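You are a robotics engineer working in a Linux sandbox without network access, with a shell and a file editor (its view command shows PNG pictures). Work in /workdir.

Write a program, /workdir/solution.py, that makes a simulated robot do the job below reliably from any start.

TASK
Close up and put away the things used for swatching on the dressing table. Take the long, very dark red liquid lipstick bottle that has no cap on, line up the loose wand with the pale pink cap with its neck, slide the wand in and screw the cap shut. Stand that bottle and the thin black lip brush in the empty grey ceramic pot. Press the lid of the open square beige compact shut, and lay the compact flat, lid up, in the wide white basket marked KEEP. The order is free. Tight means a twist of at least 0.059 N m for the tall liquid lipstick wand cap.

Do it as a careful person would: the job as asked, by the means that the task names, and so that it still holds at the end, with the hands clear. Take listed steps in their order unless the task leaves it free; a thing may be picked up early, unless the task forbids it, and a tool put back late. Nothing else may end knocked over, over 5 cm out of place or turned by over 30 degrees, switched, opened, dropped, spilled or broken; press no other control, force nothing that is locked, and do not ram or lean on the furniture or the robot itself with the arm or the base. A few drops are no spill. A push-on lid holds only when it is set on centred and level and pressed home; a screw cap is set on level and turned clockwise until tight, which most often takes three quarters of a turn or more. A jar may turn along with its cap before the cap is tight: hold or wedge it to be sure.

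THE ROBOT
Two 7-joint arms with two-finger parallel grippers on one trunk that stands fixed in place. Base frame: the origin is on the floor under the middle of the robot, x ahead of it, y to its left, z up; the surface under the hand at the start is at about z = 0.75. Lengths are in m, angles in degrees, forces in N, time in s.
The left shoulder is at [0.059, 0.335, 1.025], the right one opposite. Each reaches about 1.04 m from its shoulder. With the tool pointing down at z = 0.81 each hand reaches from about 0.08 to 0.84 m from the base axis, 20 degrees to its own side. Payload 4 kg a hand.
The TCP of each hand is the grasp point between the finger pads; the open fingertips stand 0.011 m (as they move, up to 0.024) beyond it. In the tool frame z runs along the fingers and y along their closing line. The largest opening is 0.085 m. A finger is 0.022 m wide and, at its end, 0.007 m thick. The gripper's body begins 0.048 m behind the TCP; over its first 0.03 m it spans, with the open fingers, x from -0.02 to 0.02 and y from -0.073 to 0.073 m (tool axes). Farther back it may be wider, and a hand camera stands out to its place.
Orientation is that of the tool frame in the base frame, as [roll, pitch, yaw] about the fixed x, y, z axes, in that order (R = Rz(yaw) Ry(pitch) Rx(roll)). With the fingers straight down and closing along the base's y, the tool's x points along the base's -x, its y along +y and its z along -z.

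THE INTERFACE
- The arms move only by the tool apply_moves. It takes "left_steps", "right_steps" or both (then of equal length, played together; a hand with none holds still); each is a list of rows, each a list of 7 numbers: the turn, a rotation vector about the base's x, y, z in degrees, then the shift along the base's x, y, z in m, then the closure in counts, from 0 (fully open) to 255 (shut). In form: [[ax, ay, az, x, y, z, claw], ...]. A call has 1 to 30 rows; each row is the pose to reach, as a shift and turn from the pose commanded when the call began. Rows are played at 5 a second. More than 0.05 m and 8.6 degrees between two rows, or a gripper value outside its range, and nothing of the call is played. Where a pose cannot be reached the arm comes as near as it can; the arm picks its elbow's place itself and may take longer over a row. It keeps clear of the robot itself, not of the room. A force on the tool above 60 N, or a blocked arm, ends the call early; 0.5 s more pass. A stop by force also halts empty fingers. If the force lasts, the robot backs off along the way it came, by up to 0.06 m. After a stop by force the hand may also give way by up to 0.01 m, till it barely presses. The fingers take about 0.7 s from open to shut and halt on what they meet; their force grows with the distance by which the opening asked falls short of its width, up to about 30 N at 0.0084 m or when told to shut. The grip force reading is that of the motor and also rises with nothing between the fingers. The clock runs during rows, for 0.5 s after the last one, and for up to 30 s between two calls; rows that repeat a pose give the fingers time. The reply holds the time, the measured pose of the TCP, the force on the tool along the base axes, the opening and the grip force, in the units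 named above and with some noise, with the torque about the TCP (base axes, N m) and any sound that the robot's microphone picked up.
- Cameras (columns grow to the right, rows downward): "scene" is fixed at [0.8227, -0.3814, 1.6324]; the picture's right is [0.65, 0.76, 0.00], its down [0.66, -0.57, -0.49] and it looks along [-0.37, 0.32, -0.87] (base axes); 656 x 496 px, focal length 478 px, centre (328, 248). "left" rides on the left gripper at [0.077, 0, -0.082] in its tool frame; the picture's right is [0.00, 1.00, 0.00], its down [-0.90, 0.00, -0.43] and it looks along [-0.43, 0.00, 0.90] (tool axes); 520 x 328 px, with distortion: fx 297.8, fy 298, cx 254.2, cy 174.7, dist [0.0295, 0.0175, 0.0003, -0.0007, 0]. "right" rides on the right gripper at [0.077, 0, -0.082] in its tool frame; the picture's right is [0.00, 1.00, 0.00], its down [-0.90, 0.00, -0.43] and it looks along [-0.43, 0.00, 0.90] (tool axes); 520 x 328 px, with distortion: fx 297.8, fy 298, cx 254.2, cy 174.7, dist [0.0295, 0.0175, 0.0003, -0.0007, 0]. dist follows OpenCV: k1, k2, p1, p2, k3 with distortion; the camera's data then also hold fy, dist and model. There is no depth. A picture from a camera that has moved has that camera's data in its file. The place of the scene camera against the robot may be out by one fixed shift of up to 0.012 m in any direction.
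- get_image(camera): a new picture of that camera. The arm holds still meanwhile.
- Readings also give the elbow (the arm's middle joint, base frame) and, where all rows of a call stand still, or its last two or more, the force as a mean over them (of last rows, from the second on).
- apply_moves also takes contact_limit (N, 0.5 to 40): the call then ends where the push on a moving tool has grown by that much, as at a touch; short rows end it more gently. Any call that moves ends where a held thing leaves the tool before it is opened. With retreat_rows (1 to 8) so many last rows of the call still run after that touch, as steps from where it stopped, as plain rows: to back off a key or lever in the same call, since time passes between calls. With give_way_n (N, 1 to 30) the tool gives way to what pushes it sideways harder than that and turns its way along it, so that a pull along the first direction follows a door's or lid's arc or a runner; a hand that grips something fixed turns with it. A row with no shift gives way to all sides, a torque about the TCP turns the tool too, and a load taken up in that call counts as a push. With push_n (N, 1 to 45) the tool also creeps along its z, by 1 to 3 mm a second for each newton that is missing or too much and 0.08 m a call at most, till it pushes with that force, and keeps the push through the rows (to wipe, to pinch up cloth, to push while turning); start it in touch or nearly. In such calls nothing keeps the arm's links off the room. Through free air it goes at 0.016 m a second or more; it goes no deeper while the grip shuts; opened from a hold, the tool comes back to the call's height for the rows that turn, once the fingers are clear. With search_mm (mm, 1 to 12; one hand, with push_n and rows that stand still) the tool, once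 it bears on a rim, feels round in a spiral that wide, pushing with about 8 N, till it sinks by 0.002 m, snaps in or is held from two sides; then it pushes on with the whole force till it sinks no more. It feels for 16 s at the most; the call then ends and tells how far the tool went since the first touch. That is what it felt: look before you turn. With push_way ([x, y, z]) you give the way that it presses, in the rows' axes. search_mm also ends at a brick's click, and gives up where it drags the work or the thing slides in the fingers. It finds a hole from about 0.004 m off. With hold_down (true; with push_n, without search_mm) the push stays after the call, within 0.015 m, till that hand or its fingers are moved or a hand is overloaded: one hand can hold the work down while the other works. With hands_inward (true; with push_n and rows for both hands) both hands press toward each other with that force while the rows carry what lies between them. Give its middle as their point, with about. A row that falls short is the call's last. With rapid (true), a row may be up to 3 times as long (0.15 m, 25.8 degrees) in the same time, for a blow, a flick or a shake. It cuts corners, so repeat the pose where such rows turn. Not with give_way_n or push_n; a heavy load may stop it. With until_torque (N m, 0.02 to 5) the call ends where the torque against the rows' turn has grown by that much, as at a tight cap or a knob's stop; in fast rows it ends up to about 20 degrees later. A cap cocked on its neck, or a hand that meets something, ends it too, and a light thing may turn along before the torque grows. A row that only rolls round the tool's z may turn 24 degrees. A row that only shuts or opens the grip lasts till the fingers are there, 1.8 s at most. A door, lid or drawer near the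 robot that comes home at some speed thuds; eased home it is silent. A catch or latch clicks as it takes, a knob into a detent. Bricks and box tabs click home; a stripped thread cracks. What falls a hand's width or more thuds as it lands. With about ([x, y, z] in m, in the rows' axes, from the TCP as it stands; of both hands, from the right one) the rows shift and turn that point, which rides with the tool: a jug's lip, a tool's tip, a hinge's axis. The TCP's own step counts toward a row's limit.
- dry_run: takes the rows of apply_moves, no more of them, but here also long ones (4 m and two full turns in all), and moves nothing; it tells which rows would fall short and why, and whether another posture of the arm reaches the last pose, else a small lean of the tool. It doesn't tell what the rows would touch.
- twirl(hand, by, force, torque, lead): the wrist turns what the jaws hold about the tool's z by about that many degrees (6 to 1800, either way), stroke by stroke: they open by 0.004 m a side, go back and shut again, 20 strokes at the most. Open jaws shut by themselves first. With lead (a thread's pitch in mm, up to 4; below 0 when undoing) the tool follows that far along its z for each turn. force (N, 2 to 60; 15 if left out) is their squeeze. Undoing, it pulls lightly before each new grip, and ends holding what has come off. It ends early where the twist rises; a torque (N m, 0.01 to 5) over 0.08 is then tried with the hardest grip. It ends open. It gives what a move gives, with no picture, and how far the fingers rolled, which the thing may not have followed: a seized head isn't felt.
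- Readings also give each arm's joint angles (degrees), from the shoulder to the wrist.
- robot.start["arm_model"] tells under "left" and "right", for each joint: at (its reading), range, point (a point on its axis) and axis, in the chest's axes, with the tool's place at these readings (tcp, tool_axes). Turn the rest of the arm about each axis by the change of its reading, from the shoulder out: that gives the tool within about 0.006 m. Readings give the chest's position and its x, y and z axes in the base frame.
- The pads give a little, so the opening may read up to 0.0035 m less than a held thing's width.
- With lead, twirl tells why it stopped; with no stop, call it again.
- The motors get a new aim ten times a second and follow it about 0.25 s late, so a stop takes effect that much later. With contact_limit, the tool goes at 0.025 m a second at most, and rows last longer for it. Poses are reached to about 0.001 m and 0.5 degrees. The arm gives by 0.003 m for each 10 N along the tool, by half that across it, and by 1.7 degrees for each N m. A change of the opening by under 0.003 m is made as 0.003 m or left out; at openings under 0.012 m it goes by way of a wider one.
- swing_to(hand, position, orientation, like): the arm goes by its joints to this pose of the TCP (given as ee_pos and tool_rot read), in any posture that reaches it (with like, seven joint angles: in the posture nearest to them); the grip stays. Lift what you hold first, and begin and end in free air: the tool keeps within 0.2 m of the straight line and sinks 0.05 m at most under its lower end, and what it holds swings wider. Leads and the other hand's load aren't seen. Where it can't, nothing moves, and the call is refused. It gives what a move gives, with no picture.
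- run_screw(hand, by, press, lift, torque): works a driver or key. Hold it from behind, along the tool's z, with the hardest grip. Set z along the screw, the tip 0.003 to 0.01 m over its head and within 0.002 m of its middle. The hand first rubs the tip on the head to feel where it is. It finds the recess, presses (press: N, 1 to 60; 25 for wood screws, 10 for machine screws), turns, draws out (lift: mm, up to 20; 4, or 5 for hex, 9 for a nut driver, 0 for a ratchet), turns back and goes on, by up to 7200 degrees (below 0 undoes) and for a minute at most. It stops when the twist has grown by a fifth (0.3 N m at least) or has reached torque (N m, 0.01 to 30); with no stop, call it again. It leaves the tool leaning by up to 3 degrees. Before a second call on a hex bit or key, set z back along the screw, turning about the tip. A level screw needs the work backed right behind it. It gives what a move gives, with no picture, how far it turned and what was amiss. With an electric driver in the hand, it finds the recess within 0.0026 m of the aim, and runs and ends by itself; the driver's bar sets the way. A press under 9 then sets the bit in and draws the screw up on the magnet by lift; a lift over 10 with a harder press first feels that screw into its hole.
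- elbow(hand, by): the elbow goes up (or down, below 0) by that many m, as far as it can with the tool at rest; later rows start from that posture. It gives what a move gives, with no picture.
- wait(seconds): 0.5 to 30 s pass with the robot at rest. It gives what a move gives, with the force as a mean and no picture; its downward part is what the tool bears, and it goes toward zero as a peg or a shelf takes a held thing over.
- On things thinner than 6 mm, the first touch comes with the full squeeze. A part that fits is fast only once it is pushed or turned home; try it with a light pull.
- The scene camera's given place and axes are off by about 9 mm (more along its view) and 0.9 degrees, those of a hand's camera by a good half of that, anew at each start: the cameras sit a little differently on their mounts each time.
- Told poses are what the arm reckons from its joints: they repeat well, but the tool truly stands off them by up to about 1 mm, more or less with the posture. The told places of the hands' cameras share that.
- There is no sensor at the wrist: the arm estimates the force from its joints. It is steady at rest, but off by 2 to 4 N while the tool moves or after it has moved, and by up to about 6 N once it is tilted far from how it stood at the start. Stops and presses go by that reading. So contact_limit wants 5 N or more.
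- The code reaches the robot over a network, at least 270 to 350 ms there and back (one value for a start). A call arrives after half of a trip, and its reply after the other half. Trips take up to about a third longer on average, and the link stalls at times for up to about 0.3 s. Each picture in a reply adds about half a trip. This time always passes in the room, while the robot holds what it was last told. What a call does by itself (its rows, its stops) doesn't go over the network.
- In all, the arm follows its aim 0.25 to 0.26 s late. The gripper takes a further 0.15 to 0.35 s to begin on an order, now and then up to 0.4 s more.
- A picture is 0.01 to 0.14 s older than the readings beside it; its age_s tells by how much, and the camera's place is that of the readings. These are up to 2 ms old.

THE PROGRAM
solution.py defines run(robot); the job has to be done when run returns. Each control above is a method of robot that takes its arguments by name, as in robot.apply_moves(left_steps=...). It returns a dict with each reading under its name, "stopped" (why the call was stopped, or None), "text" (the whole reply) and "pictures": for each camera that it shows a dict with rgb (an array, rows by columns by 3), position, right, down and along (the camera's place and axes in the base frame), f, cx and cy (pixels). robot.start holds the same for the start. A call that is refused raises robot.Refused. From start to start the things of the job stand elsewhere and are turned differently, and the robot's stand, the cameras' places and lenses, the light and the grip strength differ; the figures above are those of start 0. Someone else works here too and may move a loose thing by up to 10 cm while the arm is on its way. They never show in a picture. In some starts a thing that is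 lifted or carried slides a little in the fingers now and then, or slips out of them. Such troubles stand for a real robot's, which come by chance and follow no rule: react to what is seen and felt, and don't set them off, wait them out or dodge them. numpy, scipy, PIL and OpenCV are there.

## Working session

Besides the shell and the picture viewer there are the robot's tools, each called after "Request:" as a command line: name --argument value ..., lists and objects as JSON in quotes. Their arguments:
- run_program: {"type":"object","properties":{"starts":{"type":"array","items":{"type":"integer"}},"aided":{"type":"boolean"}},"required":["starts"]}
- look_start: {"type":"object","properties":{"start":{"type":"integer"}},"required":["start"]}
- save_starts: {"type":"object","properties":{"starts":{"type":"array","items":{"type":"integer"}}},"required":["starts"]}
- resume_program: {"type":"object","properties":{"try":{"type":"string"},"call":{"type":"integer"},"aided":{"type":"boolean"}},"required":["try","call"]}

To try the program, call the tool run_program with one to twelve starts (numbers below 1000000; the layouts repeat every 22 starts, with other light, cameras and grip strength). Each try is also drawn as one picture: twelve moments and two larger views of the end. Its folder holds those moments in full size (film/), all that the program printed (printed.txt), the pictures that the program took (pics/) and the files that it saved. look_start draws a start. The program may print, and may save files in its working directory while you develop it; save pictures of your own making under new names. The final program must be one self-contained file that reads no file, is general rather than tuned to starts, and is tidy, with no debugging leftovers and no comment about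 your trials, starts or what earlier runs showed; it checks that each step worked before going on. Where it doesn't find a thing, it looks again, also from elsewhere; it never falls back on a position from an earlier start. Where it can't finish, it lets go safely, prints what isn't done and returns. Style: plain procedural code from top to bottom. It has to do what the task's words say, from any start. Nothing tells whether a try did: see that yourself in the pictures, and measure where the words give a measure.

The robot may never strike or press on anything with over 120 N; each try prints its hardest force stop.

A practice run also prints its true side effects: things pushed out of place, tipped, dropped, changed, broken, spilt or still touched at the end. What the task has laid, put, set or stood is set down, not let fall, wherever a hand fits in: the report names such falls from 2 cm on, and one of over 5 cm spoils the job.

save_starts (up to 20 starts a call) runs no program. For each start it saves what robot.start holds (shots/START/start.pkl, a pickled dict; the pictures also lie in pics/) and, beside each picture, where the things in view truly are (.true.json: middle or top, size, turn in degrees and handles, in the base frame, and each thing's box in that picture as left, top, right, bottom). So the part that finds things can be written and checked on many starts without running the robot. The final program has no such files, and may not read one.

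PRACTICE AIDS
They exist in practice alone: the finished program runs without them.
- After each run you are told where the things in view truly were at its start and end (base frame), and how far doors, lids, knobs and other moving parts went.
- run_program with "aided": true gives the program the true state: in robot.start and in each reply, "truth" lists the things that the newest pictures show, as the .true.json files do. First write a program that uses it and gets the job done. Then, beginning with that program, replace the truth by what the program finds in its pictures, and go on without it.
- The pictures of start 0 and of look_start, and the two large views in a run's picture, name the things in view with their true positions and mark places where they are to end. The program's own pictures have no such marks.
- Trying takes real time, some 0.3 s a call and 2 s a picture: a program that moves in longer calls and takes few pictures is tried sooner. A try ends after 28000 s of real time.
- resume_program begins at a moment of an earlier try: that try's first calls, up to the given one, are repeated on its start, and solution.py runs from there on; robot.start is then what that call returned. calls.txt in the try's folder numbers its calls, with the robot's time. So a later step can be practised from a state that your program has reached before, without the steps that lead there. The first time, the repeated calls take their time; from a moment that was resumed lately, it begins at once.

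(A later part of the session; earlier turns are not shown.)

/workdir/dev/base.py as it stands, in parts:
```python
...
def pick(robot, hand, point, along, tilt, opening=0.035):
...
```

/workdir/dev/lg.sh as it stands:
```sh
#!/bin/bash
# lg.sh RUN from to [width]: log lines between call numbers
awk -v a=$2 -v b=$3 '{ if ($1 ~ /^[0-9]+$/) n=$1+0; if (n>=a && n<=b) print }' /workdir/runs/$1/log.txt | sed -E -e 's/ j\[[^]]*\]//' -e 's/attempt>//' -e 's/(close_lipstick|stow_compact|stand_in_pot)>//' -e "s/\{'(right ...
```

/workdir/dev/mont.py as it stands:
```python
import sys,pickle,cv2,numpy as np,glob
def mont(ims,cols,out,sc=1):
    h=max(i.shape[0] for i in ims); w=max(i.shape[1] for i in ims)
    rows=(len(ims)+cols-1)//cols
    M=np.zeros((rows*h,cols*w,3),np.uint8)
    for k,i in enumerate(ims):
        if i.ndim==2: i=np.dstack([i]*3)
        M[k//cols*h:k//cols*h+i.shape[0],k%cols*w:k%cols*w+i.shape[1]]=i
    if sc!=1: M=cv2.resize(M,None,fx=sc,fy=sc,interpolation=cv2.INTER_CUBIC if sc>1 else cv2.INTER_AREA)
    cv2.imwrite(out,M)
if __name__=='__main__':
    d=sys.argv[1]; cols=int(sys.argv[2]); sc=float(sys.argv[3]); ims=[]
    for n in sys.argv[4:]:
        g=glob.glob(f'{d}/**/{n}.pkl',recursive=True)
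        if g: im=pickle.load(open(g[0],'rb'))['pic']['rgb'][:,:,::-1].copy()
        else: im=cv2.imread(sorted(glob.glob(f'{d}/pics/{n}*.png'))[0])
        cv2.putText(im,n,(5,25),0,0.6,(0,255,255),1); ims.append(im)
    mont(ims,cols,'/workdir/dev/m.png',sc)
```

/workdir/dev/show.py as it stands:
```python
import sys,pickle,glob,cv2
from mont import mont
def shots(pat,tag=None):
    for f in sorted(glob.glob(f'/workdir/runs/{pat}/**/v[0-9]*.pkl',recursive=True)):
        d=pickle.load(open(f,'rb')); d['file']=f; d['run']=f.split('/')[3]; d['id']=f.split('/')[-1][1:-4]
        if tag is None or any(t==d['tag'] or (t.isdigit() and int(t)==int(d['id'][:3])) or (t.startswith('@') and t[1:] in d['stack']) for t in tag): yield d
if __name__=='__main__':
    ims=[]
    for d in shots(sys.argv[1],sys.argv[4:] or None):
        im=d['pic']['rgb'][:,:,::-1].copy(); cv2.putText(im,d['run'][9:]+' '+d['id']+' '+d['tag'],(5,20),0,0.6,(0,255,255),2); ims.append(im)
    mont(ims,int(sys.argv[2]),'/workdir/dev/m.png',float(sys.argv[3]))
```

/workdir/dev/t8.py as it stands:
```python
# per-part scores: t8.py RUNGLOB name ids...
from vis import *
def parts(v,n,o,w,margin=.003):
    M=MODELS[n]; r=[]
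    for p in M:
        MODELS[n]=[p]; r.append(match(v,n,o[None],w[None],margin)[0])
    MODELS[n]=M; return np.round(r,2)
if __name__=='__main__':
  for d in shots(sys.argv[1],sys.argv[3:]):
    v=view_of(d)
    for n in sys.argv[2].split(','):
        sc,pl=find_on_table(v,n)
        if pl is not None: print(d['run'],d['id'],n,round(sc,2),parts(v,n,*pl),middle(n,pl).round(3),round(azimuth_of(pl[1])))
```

Request:
run_program --starts '[1,2,7,14,18,21]' --aided true

```text
start 1: the program ran to its end; ended at 469 s after 210 calls; force stops 0; side effects: none; picture: runs/015_start1/film.png
truly, at the start (base frame, m): lip brush middle [0.353, -0.23, 0.753], turned -90.0 degrees; brush pot top [0.682, -0.093, 0.754], turned 76.0 degrees; tall liquid lipstick middle [0.384, 0.1, 0.758], turned -90.0 degrees; blush compact lid middle [0.345, -0.006, 0.793], turned to 80.0 degrees (shut 0.0, open 135.0); blush compact middle [0.362, 0.02, 0.754], turned 147.0 degrees; keep basket top [0.588, 0.097, 0.752], turned -6.0 degrees; brush pot middle [0.682, -0.093, 0.792], turned 76.0 degrees; cooler door middle [0.737, -0.365, 0.88], turned to 0.0 degrees (shut 0.0, open 115.0); tall liquid lipstick wand cap middle [0.435, 0.24, 0.758], turned -90.0 degrees; parcel scale tare button middle [0.779, -0.08, 0.769], slid to -0.0 (shut 0.0, open 0.002); keep basket middle [0.588, 0.097, 0.778], turned -6.0 degrees; desk calendar middle [0.82, -0.205, 0.785], turned -90.0 degrees; lipstick carton flap middle [0.609, 0.498, 0.832], turned to -0.0 degrees (shut 0.0, open 170.0); round liquid lipstick middle [0.596, 0.399, 0.758], turned -139.0 degrees; round liquid lipstick wand cap middle [0.61, 0.382, 0.758], turned -139.0 degrees; lipstick carton flap middle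 [0.636, 0.5, 0.832], turned to -0.0 degrees (shut 0.0, open 170.0)
truly, at the end (base frame, m): lip brush middle [0.659, -0.087, 0.827], turned 89.0 degrees; tall liquid lipstick middle [0.689, -0.092, 0.8], turned 62.0 degrees; blush compact lid middle [0.584, 0.097, 0.764], turned to -0.0 degrees (shut 0.0, open 135.0); blush compact middle [0.584, 0.097, 0.757], turned 175.0 degrees; keep basket top [0.588, 0.097, 0.752], turned -6.0 degrees; cooler door middle [0.737, -0.365, 0.88], turned to 0.0 degrees (shut 0.0, open 115.0); keep basket middle [0.588, 0.097, 0.778], turned -6.0 degrees; tall liquid lipstick wand cap middle [0.689, -0.092, 0.813], turned -42.0 degrees; brush pot middle [0.682, -0.093, 0.792], turned 76.0 degrees
truly, parts that move: blush compact lid turns from 0 (shut) to 135 (open) degrees: 80 at the start, -0 to 80 on the way, -0 at the end; cooler door turns from 0 (shut) to 115 (open) degrees: 0 at the start, 0 to 0 on the way, 0 at the end; parcel scale tare button slides from 0 (shut) to 2 (open) mm: -0 at the start, -0 to -0 on the way, -0 at the end; lipstick carton flap turns from 0 (shut) to 170 (open) degrees: -0 at the start, -0 to -0 on the way, -0 at the end; lipstick carton flap turns from 0 (shut) to 170 (open) degrees: -0 at the start, -0 to -0 on the way, -0 at the end; lipstick twist barrel turns from 0 (shut) to 360 (open) degrees: -0 at the start, -0 to -0 on the way, -0 at the end; lipstick twist barrel turns from 0 (shut) to 360 (open) degrees: -0 at the start, -0 to -0 on the way, -0 at the end; lipstick twist barrel turns from 0 (shut) to 360 (open) degrees: -0 at the start, -0 to -0 on the way, -0 at the end
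Done.

start 2: the program ran to its end; ended at 1098 s after 466 calls; force stops 0; side effects: none; picture: runs/015_start2/film.png
truly, at the start (base frame, m): lip brush middle [0.453, -0.23, 0.753], turned -90.0 degrees; brush pot top [0.77, -0.283, 0.754], turned -164.0 degrees; tall liquid lipstick middle [0.484, 0.1, 0.758], turned -90.0 degrees; blush compact lid middle [0.565, -0.023, 0.793], turned to 80.0 degrees (shut 0.0, open 135.0); blush compact middle [0.566, -0.054, 0.754], turned 2.0 degrees; keep basket top [0.748, 0.1, 0.752], turned -90.0 degrees; tall liquid lipstick wand cap middle [0.535, 0.24, 0.758], turned -90.0 degrees; keep basket middle [0.748, 0.1, 0.778], turned -90.0 degrees; round liquid lipstick wand cap middle [0.71, 0.382, 0.758], turned -139.0 degrees; round liquid lipstick middle [0.696, 0.399, 0.758], turned -139.0 degrees; brush pot middle [0.77, -0.283, 0.792], turned -164.0 degrees; lipstick carton flap middle [0.709, 0.498, 0.832], turned to -0.0 degrees (shut 0.0, open 170.0); cooler door middle [0.837, -0.365, 0.88], turned to 0.0 degrees (shut 0.0, open 115.0); lipstick carton flap middle [0.736, 0.5, 0.832], turned to -0.0 degrees (shut 0.0, open 170.0); lipstick carton middle [0.709, 0.498, 0.792], turned -86.0 degrees; clear-topped lipstick cap middle [0.7, 0.52, 0.803], turned -86.0 degrees
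truly, at the end (base frame, m): lip brush middle [0.768, -0.297, 0.817], turned 38.0 degrees; tall liquid lipstick middle [0.778, -0.287, 0.8], turned 97.0 degrees; blush compact lid middle [0.766, 0.14, 0.764], turned to -0.0 degrees (shut 0.0, open 135.0); blush compact middle [0.766, 0.14, 0.757], turned 0.0 degrees; keep basket top [0.749, 0.099, 0.752], turned -90.0 degrees; lipstick carton flap middle [0.709, 0.498, 0.832], turned to -0.0 degrees (shut 0.0, open 170.0); round liquid lipstick middle [0.696, 0.399, 0.758], turned -139.0 degrees; clear-topped lipstick cap middle [0.7, 0.52, 0.803], turned -86.0 degrees; lipstick carton middle [0.709, 0.498, 0.792], turned -86.0 degrees; lipstick carton flap middle [0.736, 0.5, 0.832], turned to -0.0 degrees (shut 0.0, open 170.0); clear-topped lipstick cap middle [0.696, 0.561, 0.803], turned -86.0 degrees; round liquid lipstick wand cap middle [0.71, 0.382, 0.758], turned -139.0 degrees; clear-topped lipstick cap middle [0.72, 0.541, 0.803], turned -90.0 degrees; lipstick carton middle [0.736, 0.5, 0.792], turned -86.0 degrees; tall liquid lipstick wand cap middle [0.778, -0.287, 0.813], turned 149.0 degrees; give away basket middle [0.53, 0.7, 0.778], turned -90.0 degrees
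truly, parts that move: blush compact lid turns from 0 (shut) to 135 (open) degrees: 80 at the start, -0 to 80 on the way, -0 at the end; lipstick carton flap turns from 0 (shut) to 170 (open) degrees: -0 at the start, -0 to -0 on the way, -0 at the end; cooler door turns from 0 (shut) to 115 (open) degrees: 0 at the start, 0 to 0 on the way, 0 at the end; lipstick carton flap turns from 0 (shut) to 170 (open) degrees: -0 at the start, -0 to -0 on the way, -0 at the end; lipstick twist barrel turns from 0 (shut) to 360 (open) degrees: -0 at the start, -0 to -0 on the way, -0 at the end; parcel scale tare button slides from 0 (shut) to 2 (open) mm: -0 at the start, -0 to -0 on the way, -0 at the end; lipstick carton flap turns from 0 (shut) to 170 (open) degrees: -0 at the start, -0 to -0 on the way, -0 at the end
Done.

start 7: the program ran to its end; ended at 541 s after 251 calls; force stops 0; side effects: none; picture: runs/015_start7/film.png
truly, at the start (base frame, m): lip brush middle [0.453, -0.23, 0.753], turned -90.0 degrees; brush pot top [0.698, -0.107, 0.754], turned 155.0 degrees; tall liquid lipstick middle [0.484, 0.1, 0.758], turned -90.0 degrees; blush compact lid middle [0.538, -0.011, 0.793], turned to 80.0 degrees (shut 0.0, open 135.0); blush compact middle [0.528, -0.04, 0.754], turned -20.0 degrees; keep basket top [0.748, 0.1, 0.752], turned -90.0 degrees; tall liquid lipstick wand cap middle [0.535, 0.24, 0.758], turned -90.0 degrees; brush pot middle [0.698, -0.107, 0.792], turned 155.0 degrees; keep basket middle [0.748, 0.1, 0.778], turned -90.0 degrees; round liquid lipstick middle [0.696, 0.399, 0.758], turned -139.0 degrees; cooler door middle [0.837, -0.365, 0.88], turned to 0.0 degrees (shut 0.0, open 115.0); lipstick carton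 flap middle [0.709, 0.498, 0.832], turned to -0.0 degrees (shut 0.0, open 170.0); lipstick carton flap middle [0.736, 0.5, 0.832], turned to -0.0 degrees (shut 0.0, open 170.0); swatch tile middle [0.835, 0.293, 0.753], turned 0.0 degrees
truly, at the end (base frame, m): lip brush middle [0.696, -0.093, 0.818], turned 100.0 degrees; brush pot top [0.698, -0.107, 0.754], turned 155.0 degrees; tall liquid lipstick middle [0.703, -0.107, 0.8], turned 58.0 degrees; blush compact lid middle [0.767, 0.142, 0.764], turned to -0.0 degrees (shut 0.0, open 135.0); blush compact middle [0.767, 0.142, 0.757], turned 0.0 degrees; keep basket top [0.749, 0.099, 0.752], turned -90.0 degrees; tall liquid lipstick wand cap middle [0.703, -0.107, 0.813], turned -1.0 degrees; cooler door middle [0.837, -0.365, 0.88], turned to 0.0 degrees (shut 0.0, open 115.0); brush pot middle [0.698, -0.107, 0.792], turned 155.0 degrees
truly, parts that move: blush compact lid turns from 0 (shut) to 135 (open) degrees: 80 at the start, -0 to 80 on the way, -0 at the end; cooler door turns from 0 (shut) to 115 (open) degrees: 0 at the start, 0 to 0 on the way, 0 at the end; lipstick carton flap turns from 0 (shut) to 170 (open) degrees: -0 at the start, -0 to -0 on the way, -0 at the end; lipstick carton flap turns from 0 (shut) to 170 (open) degrees: -0 at the start, -0 to -0 on the way, -0 at the end; lipstick twist barrel turns from 0 (shut) to 360 (open) degrees: -0 at the start, -0 to -0 on the way, -0 at the end; lipstick twist barrel turns from 0 (shut) to 360 (open) degrees: -0 at the start, -0 to -0 on the way, -0 at the end; parcel scale tare button slides from 0 (shut) to 2 (open) mm: -0 at the start, -0 to -0 on the way, -0 at the end; make-up remover spray trigger turns from 0 (shut) to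 20 (open) degrees: -0 at the start, -0 to -0 on the way, -0 at the end
Done.

start 14: the program ran to its end; ended at 941 s after 417 calls; force stops 0; side effects: none; picture: runs/015_start14/film.png
truly, at the start (base frame, m): lip brush middle [0.403, -0.28, 0.753], turned -90.0 degrees; brush pot top [0.702, -0.358, 0.754], turned -115.0 degrees; tall liquid lipstick middle [0.434, 0.05, 0.758], turned -90.0 degrees; blush compact lid middle [0.469, -0.178, 0.793], turned to 80.0 degrees (shut 0.0, open 135.0); blush compact middle [0.497, -0.192, 0.754], turned 63.0 degrees; keep basket top [0.698, 0.05, 0.752], turned -90.0 degrees; tall liquid lipstick wand cap middle [0.485, 0.19, 0.758], turned -90.0 degrees; keep basket middle [0.698, 0.05, 0.778], turned -90.0 degrees; brush pot middle [0.702, -0.358, 0.792], turned -115.0 degrees; cooler door middle [0.787, -0.415, 0.88], turned to 0.0 degrees (shut 0.0, open 115.0); round liquid lipstick wand cap middle [0.66, 0.332, 0.758], turned -139.0 degrees; round liquid lipstick middle [0.645, 0.349, 0.758], turned -139.0 degrees
truly, at the end (base frame, m): lip brush middle [0.503, -0.406, 0.753], turned -125.0 degrees; brush pot top [0.702, -0.358, 0.754], turned -115.0 degrees; tall liquid lipstick middle [0.492, -0.099, 0.758], turned 179.0 degrees; blush compact lid middle [0.718, 0.07, 0.764], turned to -0.0 degrees (shut 0.0, open 135.0); blush compact middle [0.718, 0.07, 0.757], turned 90.0 degrees; keep basket top [0.699, 0.05, 0.752], turned -90.0 degrees; lipstick carton flap middle [0.659, 0.448, 0.832], turned to -0.0 degrees (shut 0.0, open 170.0); lipstick bullet middle [0.649, 0.47, 0.808], slid to -0.0 (shut 0.0, open 0.016); clear-topped lipstick cap middle [0.649, 0.47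, 0.803], turned -86.0 degrees; lipstick twist barrel middle [0.649, 0.47, 0.8], turned to -0.0 degrees (shut 0.0, open 360.0); lipstick bullet middle [0.649, 0.489, 0.808], slid to -0.0 (shut 0.0, open 0.016); clear-topped lipstick cap middle [0.649, 0.489, 0.803], turned -86.0 degrees; lipstick carton flap middle [0.685, 0.45, 0.832], turned to -0.0 degrees (shut 0.0, open 170.0); lipstick twist barrel middle [0.649, 0.489, 0.8], turned to -0.0 degrees (shut 0.0, open 360.0); lipstick bullet middle [0.646, 0.511, 0.808], slid to -0.0 (shut 0.0, open 0.016); clear-topped lipstick cap middle [0.646, 0.511, 0.803], turned -86.0 degrees
truly, parts that move: blush compact lid turns from 0 (shut) to 135 (open) degrees: 80 at the start, -0 to 80 on the way, -0 at the end; cooler door turns from 0 (shut) to 115 (open) degrees: 0 at the start, 0 to 0 on the way, 0 at the end; lipstick carton flap turns from 0 (shut) to 170 (open) degrees: -0 at the start, -0 to -0 on the way, -0 at the end; lipstick carton flap turns from 0 (shut) to 170 (open) degrees: -0 at the start, -0 to -0 on the way, -0 at the end; lipstick carton flap turns from 0 (shut) to 170 (open) degrees: -0 at the start, -0 to -0 on the way, -0 at the end; parcel scale tare button slides from 0 (shut) to 2 (open) mm: -0 at the start, -0 to -0 on the way, -0 at the end; lipstick bullet slides from 0 (shut) to 16 (open) mm: -0 at the start, -0 to -0 on the way, -0 at the end; lipstick twist barrel turns from 0 (shut) to 360 (open) degrees: -0 at the start, -0 to -0 on the way, -0 at the end
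Not done: the liquid lipstick is not screwed shut or put away; the lip brush is not in the pot.

start 18: the program ran to its end; ended at 520 s after 240 calls; force stops 0; side effects: none; picture: runs/015_start18/film.png
truly, at the start (base frame, m): lip brush middle [0.453, -0.18, 0.753], turned -90.0 degrees; brush pot top [0.745, -0.066, 0.754], turned -172.0 degrees; tall liquid lipstick middle [0.484, 0.15, 0.758], turned -90.0 degrees; blush compact lid middle [0.621, -0.139, 0.793], turned to 80.0 degrees (shut 0.0, open 135.0); blush compact middle [0.649, -0.124, 0.754], turned 118.0 degrees; keep basket top [0.738, 0.139, 0.752], turned 82.0 degrees; tall liquid lipstick wand cap middle [0.535, 0.29, 0.758], turned -90.0 degrees; keep basket middle [0.738, 0.139, 0.778], turned 82.0 degrees; brush pot middle [0.745, -0.066, 0.792], turned -172.0 degrees; round liquid lipstick wand cap middle [0.71, 0.432, 0.758], turned -139.0 degrees; round liquid lipstick middle [0.695, 0.449, 0.758], turned -139.0 degrees
truly, at the end (base frame, m): lip brush middle [0.721, -0.069, 0.827], turned 94.0 degrees; brush pot top [0.745, -0.066, 0.754], turned -172.0 degrees; tall liquid lipstick middle [0.755, -0.068, 0.8], turned 66.0 degrees; blush compact lid middle [0.756, 0.134, 0.764], turned to -0.0 degrees (shut 0.0, open 135.0); blush compact middle [0.756, 0.134, 0.757], turned 82.0 degrees; keep basket top [0.738, 0.139, 0.752], turned 82.0 degrees; cooler door middle [0.837, -0.315, 0.88], turned to 0.0 degrees (shut 0.0, open 115.0)
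truly, parts that move: blush compact lid turns from 0 (shut) to 135 (open) degrees: 80 at the start, -0 to 80 on the way, -0 at the end; lipstick carton flap turns from 0 (shut) to 170 (open) degrees: -0 at the start, -0 to -0 on the way, -0 at the end; lipstick carton flap turns from 0 (shut) to 170 (open) degrees: -0 at the start, -0 to -0 on the way, -0 at the end; cooler door turns from 0 (shut) to 115 (open) degrees: 0 at the start, 0 to 0 on the way, 0 at the end; parcel scale tare button slides from 0 (shut) to 2 (open) mm: -0 at the start, -0 to -0 on the way, -0 at the end; make-up remover spray trigger turns from 0 (shut) to 20 (open) degrees: -0 at the start, -0 to -0 on the way, -0 at the end
Done.

start 21: the program ran to its end; ended at 448 s after 207 calls; force stops 0; side effects: none; picture: runs/015_start21/film.png
truly, at the start (base frame, m): lip brush middle [0.453, -0.23, 0.753], turned -90.0 degrees; brush pot top [0.786, -0.14, 0.754], turned 155.0 degrees; tall liquid lipstick middle [0.484, 0.1, 0.758], turned -90.0 degrees; blush compact lid middle [0.575, -0.167, 0.793], turned to 80.0 degrees (shut 0.0, open 135.0); blush compact middle [0.544, -0.169, 0.754], turned -86.0 degrees; keep basket top [0.696, 0.066, 0.752], turned 105.0 degrees; tall liquid lipstick wand cap middle [0.535, 0.24, 0.758], turned -90.0 degrees; cooler door middle [0.837, -0.365, 0.88], turned to 0.0 degrees (shut 0.0, open 115.0); brush pot middle [0.786, -0.14, 0.792], turned 155.0 degrees; right unit top drawer middle [0.655, -0.29, 0.612], slid to 0.0 (shut 0.0, open 0.4); keep basket middle [0.696, 0.066, 0.778], turned 105.0 degrees
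truly, at the end (base frame, m): lip brush middle [0.788, -0.155, 0.818], turned 30.0 degrees; brush pot top [0.786, -0.14, 0.754], turned 155.0 degrees; tall liquid lipstick middle [0.794, -0.144, 0.8], turned 61.0 degrees; blush compact lid middle [0.694, 0.067, 0.764], turned to -0.0 degrees (shut 0.0, open 135.0); blush compact middle [0.694, 0.067, 0.757], turned -75.0 degrees; keep basket top [0.696, 0.066, 0.752], turned 105.0 degrees; cooler door middle [0.837, -0.365, 0.88], turned to 0.0 degrees (shut 0.0, open 115.0)
truly, parts that move: blush compact lid turns from 0 (shut) to 135 (open) degrees: 80 at the start, -0 to 80 on the way, -0 at the end; cooler door turns from 0 (shut) to 115 (open) degrees: 0 at the start, 0 to 0 on the way, 0 at the end; right unit top drawer slides from 0 (shut) to 400 (open) mm: 0 at the start, 0 to 0 on the way, 0 at the end; lipstick carton flap turns from 0 (shut) to 170 (open) degrees: -0 at the start, -0 to -0 on the way, -0 at the end; lipstick twist barrel turns from 0 (shut) to 360 (open) degrees: -0 at the start, -0 to -0 on the way, -0 at the end; lipstick carton flap turns from 0 (shut) to 170 (open) degrees: -0 at the start, -0 to -0 on the way, -0 at the end; lipstick twist barrel turns from 0 (shut) to 360 (open) degrees: -0 at the start, -0 to -0 on the way, -0 at the end; lipstick twist barrel turns from 0 (shut) to 360 (open) degrees: -0 at the start, -0 to -0 on the way, -0 at the end
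Done.
```

```bash
cd /workdir/dev && python3 sum.py '015*'
```

```text
015_start1 t469 Done. | hw.91/2 hb.96/2 hw.97/0 hb.98/0 hcb.96/1 focb.91/4 out.03 in1.00 fob.82/5 out.03 in0.86 turned 524.0 
     !  
015_start2 t1098 Done. | hw.88/3 hb.94/6 hw.95/0 hb.99/0 hw.88/1 hb.94/0 hw.95/0 hb.98/0 hcb.86/10 hcb.85/0 hcb.81/1 hcb.85/4 hcb.80/2 hcb.85/7 hcb.82/4 focb.91/6 out.03 in0.98 fob.81/4 out.03 in1.00 turned 524.0 
     ! 30:conf(basket 0.88) 92:STOP(the held thing left the t) 92:close_lipstick 172:tighten_cap 174:screw_cap 174:close_lipstick 210:tighten_cap 212:screw_cap 212:close_lipstick 227:near(capped bottle 0.81) 248:tighten_cap 250:screw_cap 250:close_lipstick 288:STOP(it has come off its threa) 288:tighten_cap 290:screw_cap 290:close_lipstick 328:tighten_cap 330:screw_cap 330:close_lipstick 345:near(capped bottle 0.77) 395:STOP(the held thing left the t) 395:stand_in_pot 
015_start7 t540 Done. | hw.88/2 hb.92/1 hw.96/1 hb.97/0 hcb.93/1 focb.89/2 out.03 in0.96 fob.84/9 fob.84/6 out.03 in0.88 turned 524.0 
     ! 194:stand_in_pot 208:near(brush 0.67) 208:still_there 208:take 208:stand_in_pot 216:near(brush 0.69) 216:still_there 216:take 216:stand_in_pot 224:near(brush 0.70) 224:still_there 224:take 224:stand_in_pot 232:near(brush 0.79) 
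015_start14 t940 Not done: the liquid lipstick is not screwed shut or put away; the lip brush is not in the pot. | hw.88/3 hb.89/2 hw.95/0 hb.98/0 hcb.83/8 hcb.61/6 hcb.87/7 hcb.81/4 turned 0.0 
     ! 50:conf(basket 0.90) 123:tighten_cap 125:screw_cap 125:close_lipstick 165:tighten_cap 167:screw_cap 167:close_lipstick 182:near(capped bottle 0.82) 207:tighten_cap 209:screw_cap 209:close_lipstick 211:STOP(the arm was blocked (hand) 211:lay 224:conf(bottle 0.84) 228:conf(bottle 0.84) 232:conf(bottle 0.84) 236:conf(capped bottle 0.87) 238:conf(capped bottle 0.83) 242:conf(capped bottle 0.80) 246:conf(capped bottle 0.81) 250:conf(capped bottle 0.86) 257:lay_ready 257:close_lipstick 273:lay_ready ...
015_start18 t520 Done. | hw.88/2 hb.90/4 hw.93/1 hb.95/0 hcb.96/1 focb.88/4 out.03 in0.99 fob.81/6 out.03 in0.93 turned 540.0 
     ! 39:STOP(the held thing left the t) 39:lay 39:stow_compact 96:STOP(the held thing left the t) 96:close_lipstick 109:near(bottle 0.73) 
015_start21 t448 Done. | hw.90/2 hb.89/2 hw.96/1 hb.93/0 hcb.92/2 focb.89/6 out.03 in0.98 fob.81/7 out.03 in0.99 turned 524.0 
     !  
```

```bash
cd /workdir/dev && ./lg.sh 015_start2 143 174 210 | grep -vE "^ = (twist|feel|screw|close)|PIC|twist_cap p.*w\.031" | sed -E "s/\{'right_mean force': //; s/screw_cap>//; s/tighten_cap>twist_cap//; s/the twist at the wrist rose to the torque asked for/TW/"; echo;  ./lg.sh 015_start14 103 123 260 | grep -vE "^ = (twist|feel|screw|close)|PIC|twist_cap p.*w\.031" | sed -E "s/\{'right_mean force': //; s/screw_cap>//; s/tighten_cap>twist_cap//; s/the twist at the wrist rose to the torque asked for/TW/"; python3 t7.py '015_start[21]*' screw 'start2 15' 'start14 1' 'start14 20'
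```

```text
143 t274 l insert_wand>line_up p[.4451,-.0238,.8724] F[-1.8,-.3,1.0] w.0168/44.9 bot((.564,-.103,.802),-131.0,70) wand((.473,-.051,.84),59.0,69)
 = fit_hold (left,(.,.),held wand) -> (.8757,.0007) ([-.0128,-.0,.0122],[.7812,.0019,.6243]) err[-.5,1.4,1.9]
 = fit_hold (right,(.,.),held bottle) -> (.9406,.0005) ([-.0408,.0021,.0163],[1.0,.0037,.0078]) err[-.4,1.1,2.0]
146 t277 l insert_wand>line_up p[.4554,-.0303,.8676] F[-1.7,-.2,.5] w.0168/44.7 wand((.484,-.058,.836),59.0,69)
 = fit_hold (left,(.,.),held wand) -> (.9460,.0004) ([-.0126,-.0002,.0112],[.7741,.0037,.6331]) err[-1.3,1.3,2.4]
 = fit_hold (right,(.,.),held bottle) -> (.9775,.0004) ([-.0412,.0021,.0155],[.9999,.0037,.0153]) err[-.3,.7,2.1]
 = line_up (.,[.526,-.08,.75]) -> True 
149 t282 l insert_wand p[.4704,-.0383,.8606] F[-1.5,-.4,-.4] w.0168/44.1 wand((.499,-.066,.829),59.0,70)
150 t286 l insert_wand>feel p[.5156,-.0649,.841] F[-1.4,-.4,.7] w.0168/44.6 wand((.544,-.092,.809),59.0,70)
151 t288 l insert_wand>feel p[.5255,-.071,.8373] F[-.7,.2,-.8] w.0168/45.5 STOP:F9 bot((.567,-.106,.8),-132.0,70) wand((.554,-.098,.806),59.0,70)
152 t290 l insert_wand>set_fingers p[.5255,-.071,.8372] F[.1,.0,-1.4] w.0316/.0 wand((.554,-.099,.806),59.0,70)
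153 t293 l insert_wand p[.5163,-.0298,.905] F[-.3,.1,.8] w.0316/.0 
 = insert_wand (.,[.526,-.08,.75]) -> True 
154 t294 l rise p[.5166,-.0294,.9507] F[.5,-.2,1.4] w.0316/.1 
155 t296 r screw_cap p[.5244,-.1076,.8103] F[.1,2.2,1.4] w.0168/45.1 bot((.526,-.091,.807),-162.0,24) wand((.527,-.084,.822),46.0,24)
156 t298 r screw_cap p[.5233,-.1069,.7994] F[-.7,1.6,2.0] w.0168/45.6 bot((.525,-.091,.796),-163.0,26) wand((.525,-.084,.811),45.0,26)
157 t300 l screw_cap p[.5307,-.0441,.8962] F[-1.1,.0,-.6] w.0316/.0 
 = fit_hold (right,(.,.),held capped bottle) -> (.8581,.0100) ([-.051,.0025,.0138],[.9997,-.0131,.019]) err[1.3,-4.8,-7.1]
160 t303 l screw_cap p[.5292,-.0483,.889] F[.1,1.3,.0] w.0316/.1 
 = fit_hold (right,(.,.),held capped bottle) -> (.8547,.0004) ([-.0513,.0028,.0133],[.9997,-.015,.0209]) err[1.4,-5.2,-7.2]
163 t307 l screw_cap p[.5265,-.0684,.8467] F[.0,1.6,.7] w.0316/.1 
164 t309 l seat_cap>set_fingers p[.5269,-.0677,.8471] F[.6,1.9,-1.6] w.0168/44.9 bot((.525,-.092,.796),-163.0,26) wand((.526,-.085,.811),45.0,26)
165 t310 l seat_cap p[.5277,-.0689,.846] F[.3,1.3,-2.1] w.0168/45.1 STOP:F4 bot((.526,-.093,.795),-163.0,26) wand((.526,-.086,.81),45.0,26)
166 t312 l seat_cap>set_fingers p[.5278,-.069,.846] F[.9,.5,-2.0] w.0316/.0 bot((.526,-.093,.795),-162.0,26)
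 = seat_cap (.) -> True 
168 t325 twirl l  p[.5278,-.0688,.846] F[-.8,.9,-2.8] w.0255/.1 STOP:TW [-1.47, 2.27, 1.69], 'fingers rolled'
170 t338 twirl l  p[.5289,-.069,.8462] F[-2.6,-.6,-2.1] w.0255/.0 STOP:TW [-.53, 1.96, 1.12], 'fingers rolled
172 t347 twirl l  p[.5289,-.0691,.847] F[.1,1.8,-1.0] w.0255/.0 [.09, .78, 1.38], 'fingers rolled': -31.0, 'strokes': 1} bot((.526,-.094,.796),-154.0,26) wand
 = tighten_cap (.) -> False 
173 t348 l set_fingers p[.5289,-.0692,.847] F[.1,2.0,-1.1] w.0316/.0 
174 t350 l screw_cap p[.5288,-.0492,.8912] F[1.3,.3,-1.6] w.0316/.0 

103 t211 l insert_wand>set_fingers p[.4805,-.0669,.8394] F[-1.3,-.6,-.2] w.0316/.1 
104 t213 l insert_wand p[.4709,-.0253,.9073] F[-.8,-2.4,-2.4] w.0316/.1 bot((.519,-.102,.804),-147.0,70)
 = insert_wand (.,[.481,-.08,.75]) -> True 
105 t214 l rise p[.4711,-.0255,.9502] F[.9,-2.0,-2.1] w.0316/.0 bot((.519,-.103,.804),-147.0,70)
106 t217 r screw_cap p[.481,-.1067,.8139] F[3.6,2.1,.0] w.0168/41.5 bot((.482,-.091,.808),175.0,24) wand((.483,-.084,.823),-85.0,24)
107 t218 r screw_cap p[.4796,-.1064,.804] F[3.6,1.4,-1.4] w.0168/40.7 bot((.481,-.091,.798),174.0,24) wand((.482,-.084,.813),-85.0,24)
108 t220 l screw_cap p[.4853,-.0439,.8972] F[.6,.0,1.4] w.0316/.1 
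 = fit_hold (right,(.,.),held capped bottle) -> (.8251,.0081) ([-.0526,.0009,.0178],[.9997,-.0038,-.0228]) err[.6,-3.8,-7.0]
111 t223 l screw_cap p[.4855,-.0518,.8924] F[.5,1.0,.5] w.0316/.0 bot((.481,-.091,.798),174.0,24)
 = fit_hold (right,(.,.),held capped bottle) -> (.6113,.0064) ([-.0589,.0016,.0208],[.9985,-.0131,-.0527]) err[.8,-4.0,-13.4]
114 t228 l screw_cap p[.4821,-.0709,.8451] F[.8,-.8,.3] w.0316/.1 bot((.481,-.09,.798),174.0,24)
115 t230 l seat_cap>set_fingers p[.4824,-.0707,.8457] F[-.2,.2,-.8] w.0168/40.2 bot((.482,-.091,.798),175.0,23) wand((.482,-.085,.813),-86.0,23)
116 t232 l seat_cap p[.483,-.072,.8444] F[1.4,.1,-1.1] w.0168/40.9 STOP:F4 bot((.482,-.092,.797),175.0,23) wand((.483,-.086,.812),-85.0,23)
117 t233 l seat_cap>set_fingers p[.4823,-.0717,.8444] F[.7,.5,-1.6] w.0316/.1 bot((.482,-.093,.796),175.0,23) wand((.483,-.086,.811),-85.0,23)
 = seat_cap (.) -> True 
119 t245 twirl l  p[.4843,-.0723,.8429] F[.4,-.2,-.3] w.0256/.1 STOP:TW [4.25, 1.51, -.19], 'fingers rolled': .0, 'strokes': 2} bot((.482,-.092,.797),174.0,22)
121 t261 twirl l  p[.4848,-.0735,.8436] F[.8,-.1,.0] w.0256/.0 STOP:TW [3.75, 1.38, -.03], 'fingers rolled': 18.0, 'strokes': 2} bot((.482,-.092,.797),162.0,21
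123 t275 twirl l  p[.4842,-.0733,.8442] F[.1,.4,-.4] w.026/.1 STOP:TW [4.54, 2.09, .74], 'fingers rolled': -2.0, 'strokes': 2} bot((.482,-.093,.797),168.0,22) 
 = tighten_cap (.) -> False 
start1 111l | capped 0.97[0.99 0.94] mv1.0 e[ 0.1 -0.7  0.5]
start14 109l | capped 0.83[0.63 0.42] mv8.1 e[ 0.6 -3.8 -7. ]
start14 112l | capped 0.61[0.5  0.46] mv6.4 e[  0.8  -4.  -13.4]
start14 150l | capped 0.87[0.45 0.36] mv7.0 e[ 0.5 -5.4 -8.6]
start14 192l | capped 0.81[0.55 0.27] mv4.0 e[ 0.2 -3.2 -5.9]
start18 143l | capped 0.96[0.43 0.29] mv1.3 e[-0.3 -2.9 -0.9]
start2 158l | capped 0.86[0.63 0.3 ] mv10.0 e[ 1.3 -4.8 -7.1]
start2 161l | capped 0.85[0.6 0.3] mv0.4 e[ 1.4 -5.2 -7.2]
start2 199l | capped 0.81[0.67 0.29] mv1.3 e[ 0.2 -2.7 -3.1]
start2 237l | capped 0.85[0.64 0.29] mv4.4 e[ 0.  -5.  -7.4]
start2 275l | capped 0.80[0.6  0.29] mv1.5 e[ 0.2 -2.6 -4. ]
start2 317l | capped 0.85[0.57 0.26] mv7.0 e[ 0.2 -6.2 -7.4]
start2 355l | capped 0.82[0.73 0.94] mv4.4 e[ 1.3 -0.4 -0.5]
start21 110l | capped 0.92[0.91 0.93] mv1.7 e[-1.  -1.8 -0.2]
```

View /workdir/dev/m.png

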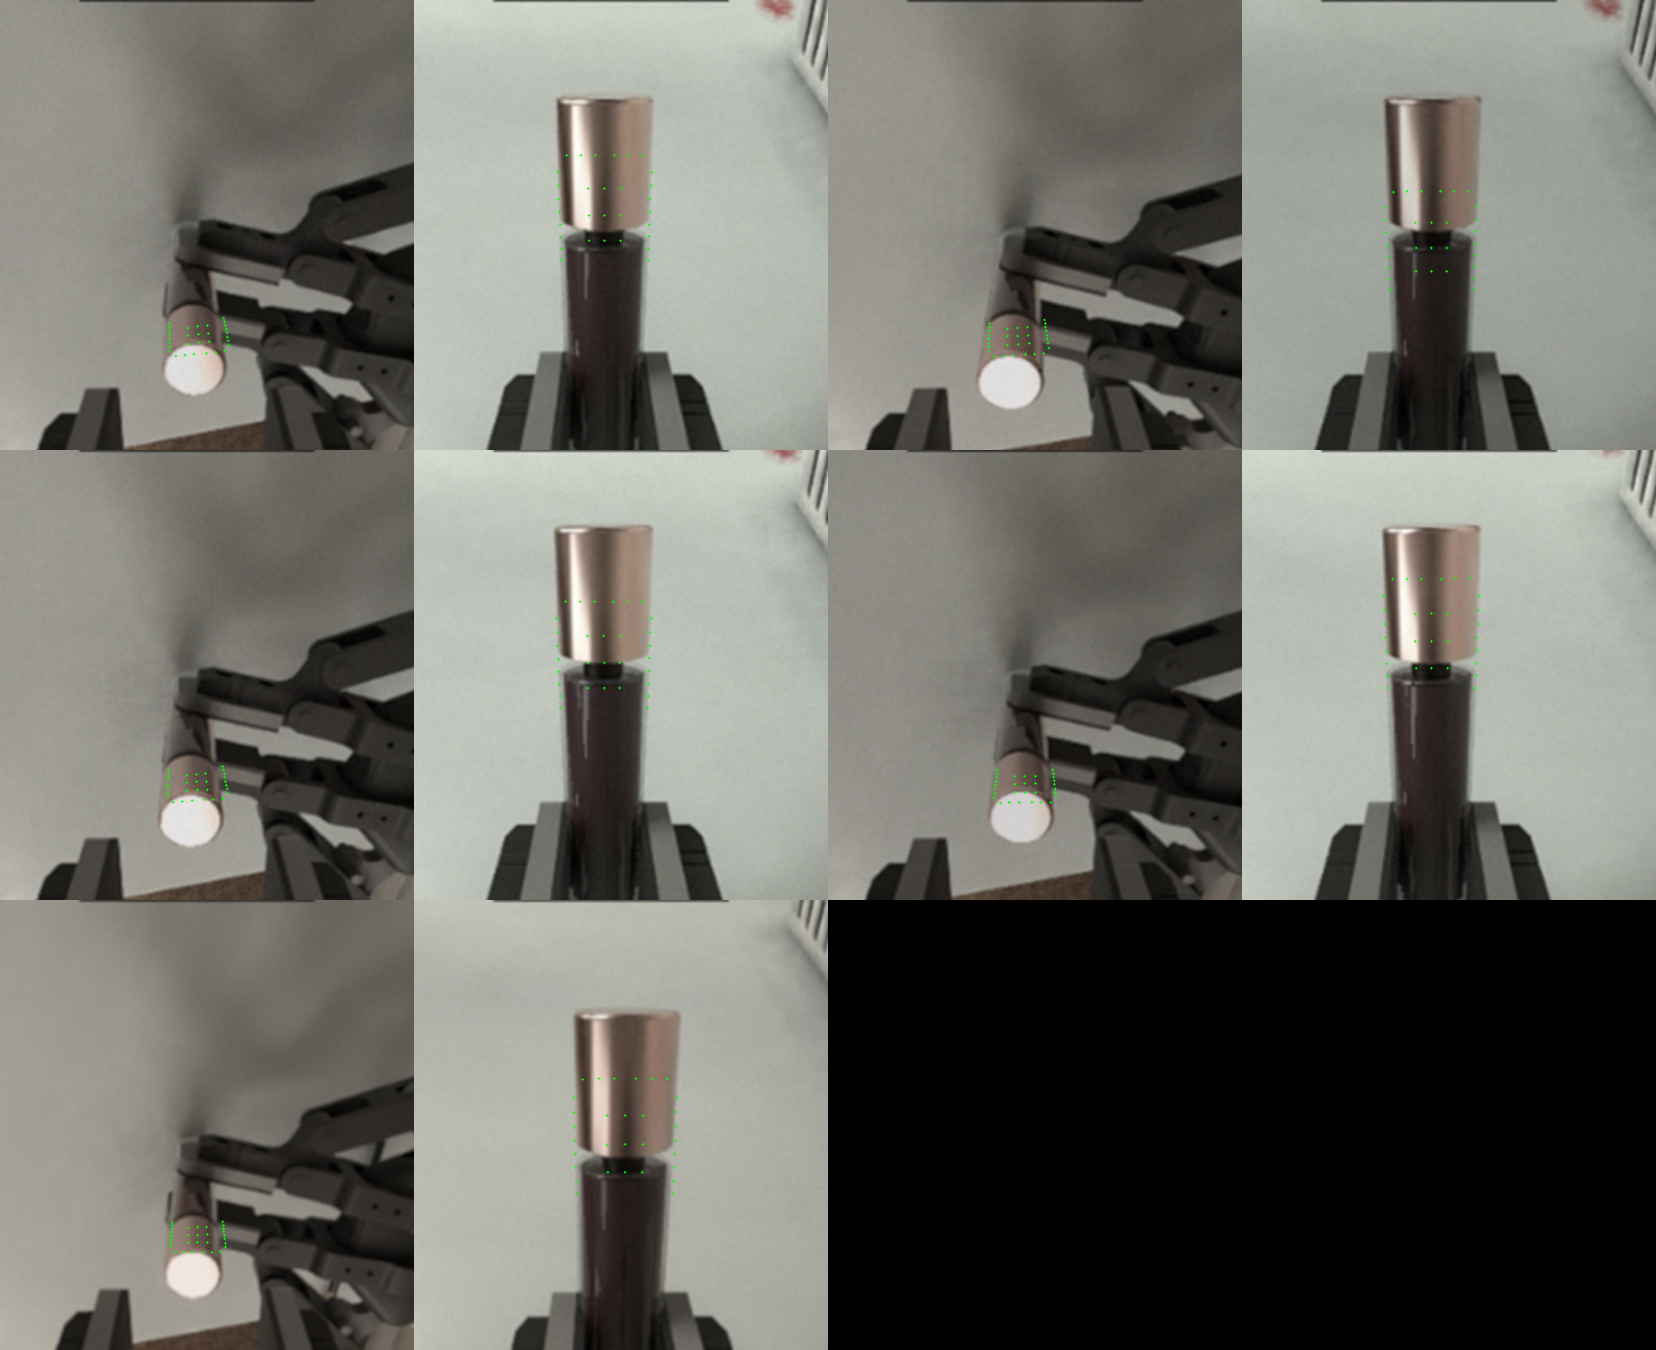

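```bash
cd /workdir/dev && grep -E "^(209|21[0-3]) " ../runs/015_start14/log.txt | cut -c1-250;  grep -E "= (best_of|fit_near).*(brush|pot)" ../runs/015_start14/log.txt | sed -E 's/.*= (best_of|fit_near) \(.,\(?(\w+).*-> \((.{4}).*/\1 \2 \3/' | tr '\n' ';' | cut -c1-600; echo; grep -E "PIC.*stand_in_pot>take" ../runs/015_start14/log.txt | cut -c1-4 | tr '\n' ' '; python3 t8.py 015_start14 'capped bottle,bottle' 224 238 242; python3 t8.py 015_start7 brush 208 232; n=$(grep -E "PIC.*stand_in_pot>take" ../runs/015_start14/log.txt | head -1 | cut -c1-3); python3 t8.py 015_start14 brush $n;  python3 t8.py 015_start18 bottle 109; python3 t8.py 015_start2 'capped bottle' 345; cat > pick.py <<'E'
# pick.py cols scale run:call ...
import sys,cv2
from show import shots
from mont import mont
ims=[]
for a in sys.argv[3:]:
    r,*c=a.split(':'); r=r.replace('/','_start')
    for d in shots(r,c):
        im=d['pic']['rgb'][:,:,::-1].copy(); cv2.putText(im,d['run'][9:]+' '+d['id'],(5,20),0,0.6,(0,255,255),2); ims.append(im)
mont(ims,int(sys.argv[1]),'/workdir/dev/m.png',float(sys.argv[2]))
E
python3 pick.py 3 1 015/14:224:$n 015/7:208:194 015/18:109 015/2:345
```

```text
209 t552  l attempt>close_lipstick>screw_cap p[0.4868,-0.0616,0.8659] F[1.3,-0.6,-0.8] w0.0316/0.0 j[70,66,83,92,-89,93,-175]  {'left hand out of reach, approached as far as the arm can': 'row 11 (row 11: joint 7 at its end (1 is at the shoulder); sh
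210 t554  l attempt>free_hands>make_room>park>travel>rise p[0.4861,-0.0627,0.87] F[2.0,-0.3,-1.8] w0.0316/0.1 j[70,66,85,92,-90,95,-175]  {'left hand out of reach, approached as far as the arm can': 'row 1 (row 1: joint 7 at its end (1 is at the shou
211 t557  r attempt>free_hands>lay_aside>lay>travel p[0.4849,-0.1078,0.7973] F[0.7,2.0,0.9] w0.0168/40.4 j[8,41,-23,102,17,35,51] STOP:stopped in row 9 (left hand): the arm was blocked (hand on t {'stops so far': 1} bot((0.485,-0.102,0.783),178.0,70)
212 t558  l attempt>free_hands>make_room>park>travel>rise p[0.4697,0.0134,0.8795] F[2.2,0.3,-2.6] w0.0316/0.1 j[67,63,85,94,-77,96,-173]  {'stops so far': 1} bot((0.484,-0.101,0.783),178.0,70) wand((0.483,-0.086,0.788),-13.0,70)
213 t560  l attempt>free_hands>make_room>park>travel p[0.4676,0.0259,0.8831] F[2.7,-1.1,-1.6] w0.0316/0.0 j[66,78,105,95,-89,117,-175]  {'left hand out of reach, approached as far as the arm can': 'row 1 (row 1: joint 6, 7 at its end (1 is at the sho
best_of pot 0.96;best_of brush 0.98;fit_near brush 0.93;fit_near brush 0.92;best_of pot 0.95;best_of brush 0.70;best_of brush 0.50;best_of brush 0.97;best_of brush 0.98;fit_near brush 0.50;best_of pot 0.96;best_of brush 0.99;fit_near brush 0.65;best_of pot 0.96;best_of brush 0.98;fit_near brush 0.54;best_of pot 0.96;best_of brush 0.99;fit_near brush 0.53;best_of pot 0.96;best_of brush 0.98;fit_near brush 0.60;best_of pot 0.95;best_of brush 0.98;fit_near brush 0.52;best_of pot 0.95;best_of brush 0.99;fit_near brush 0.55;

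346  015_start14 224r capped bottle 0.83 [0.99 0.95 0.8  0.5 ] [ 0.494 -0.093  0.758] 88
015_start14 224r bottle 0.84 [0.98 1.   0.5  0.92 1.  ] [ 0.494 -0.101  0.758] 88
015_start14 238r capped bottle 0.83 [0.98 1.   0.76 0.55] [ 0.494 -0.093  0.758] 88
015_start14 238r bottle 0.69 [0.99 0.4  0.57 0.41 0.83] [ 0.494 -0.1    0.758] -90
015_start14 242r capped bottle 0.8 [0.99 1.   0.78 0.35] [ 0.494 -0.093  0.758] 88
015_start14 242r bottle 0.69 [0.97 0.33 0.58 0.46 0.85] [ 0.494 -0.1    0.758] -90
015_start7 208r brush 0.67 [0.33 0.83 1.   0.79 1.  ] [ 0.536 -0.096  0.754] -90
015_start7 232r brush 0.69 [0.36 0.83 0.99 0.83 1.  ] [ 0.536 -0.096  0.754] -90
015_start14 346r brush 0.89 [0.97 0.93 0.85 0.75 0.85] [ 0.443 -0.301  0.754] -89
015_start18 109r bottle 0.89 [1.   0.43 1.   0.92 0.95] [0.486 0.145 0.758] -178
015_start2 345r capped bottle 0.77 [0.97 1.   0.95 0.16] [ 0.536 -0.094  0.758] 90
```

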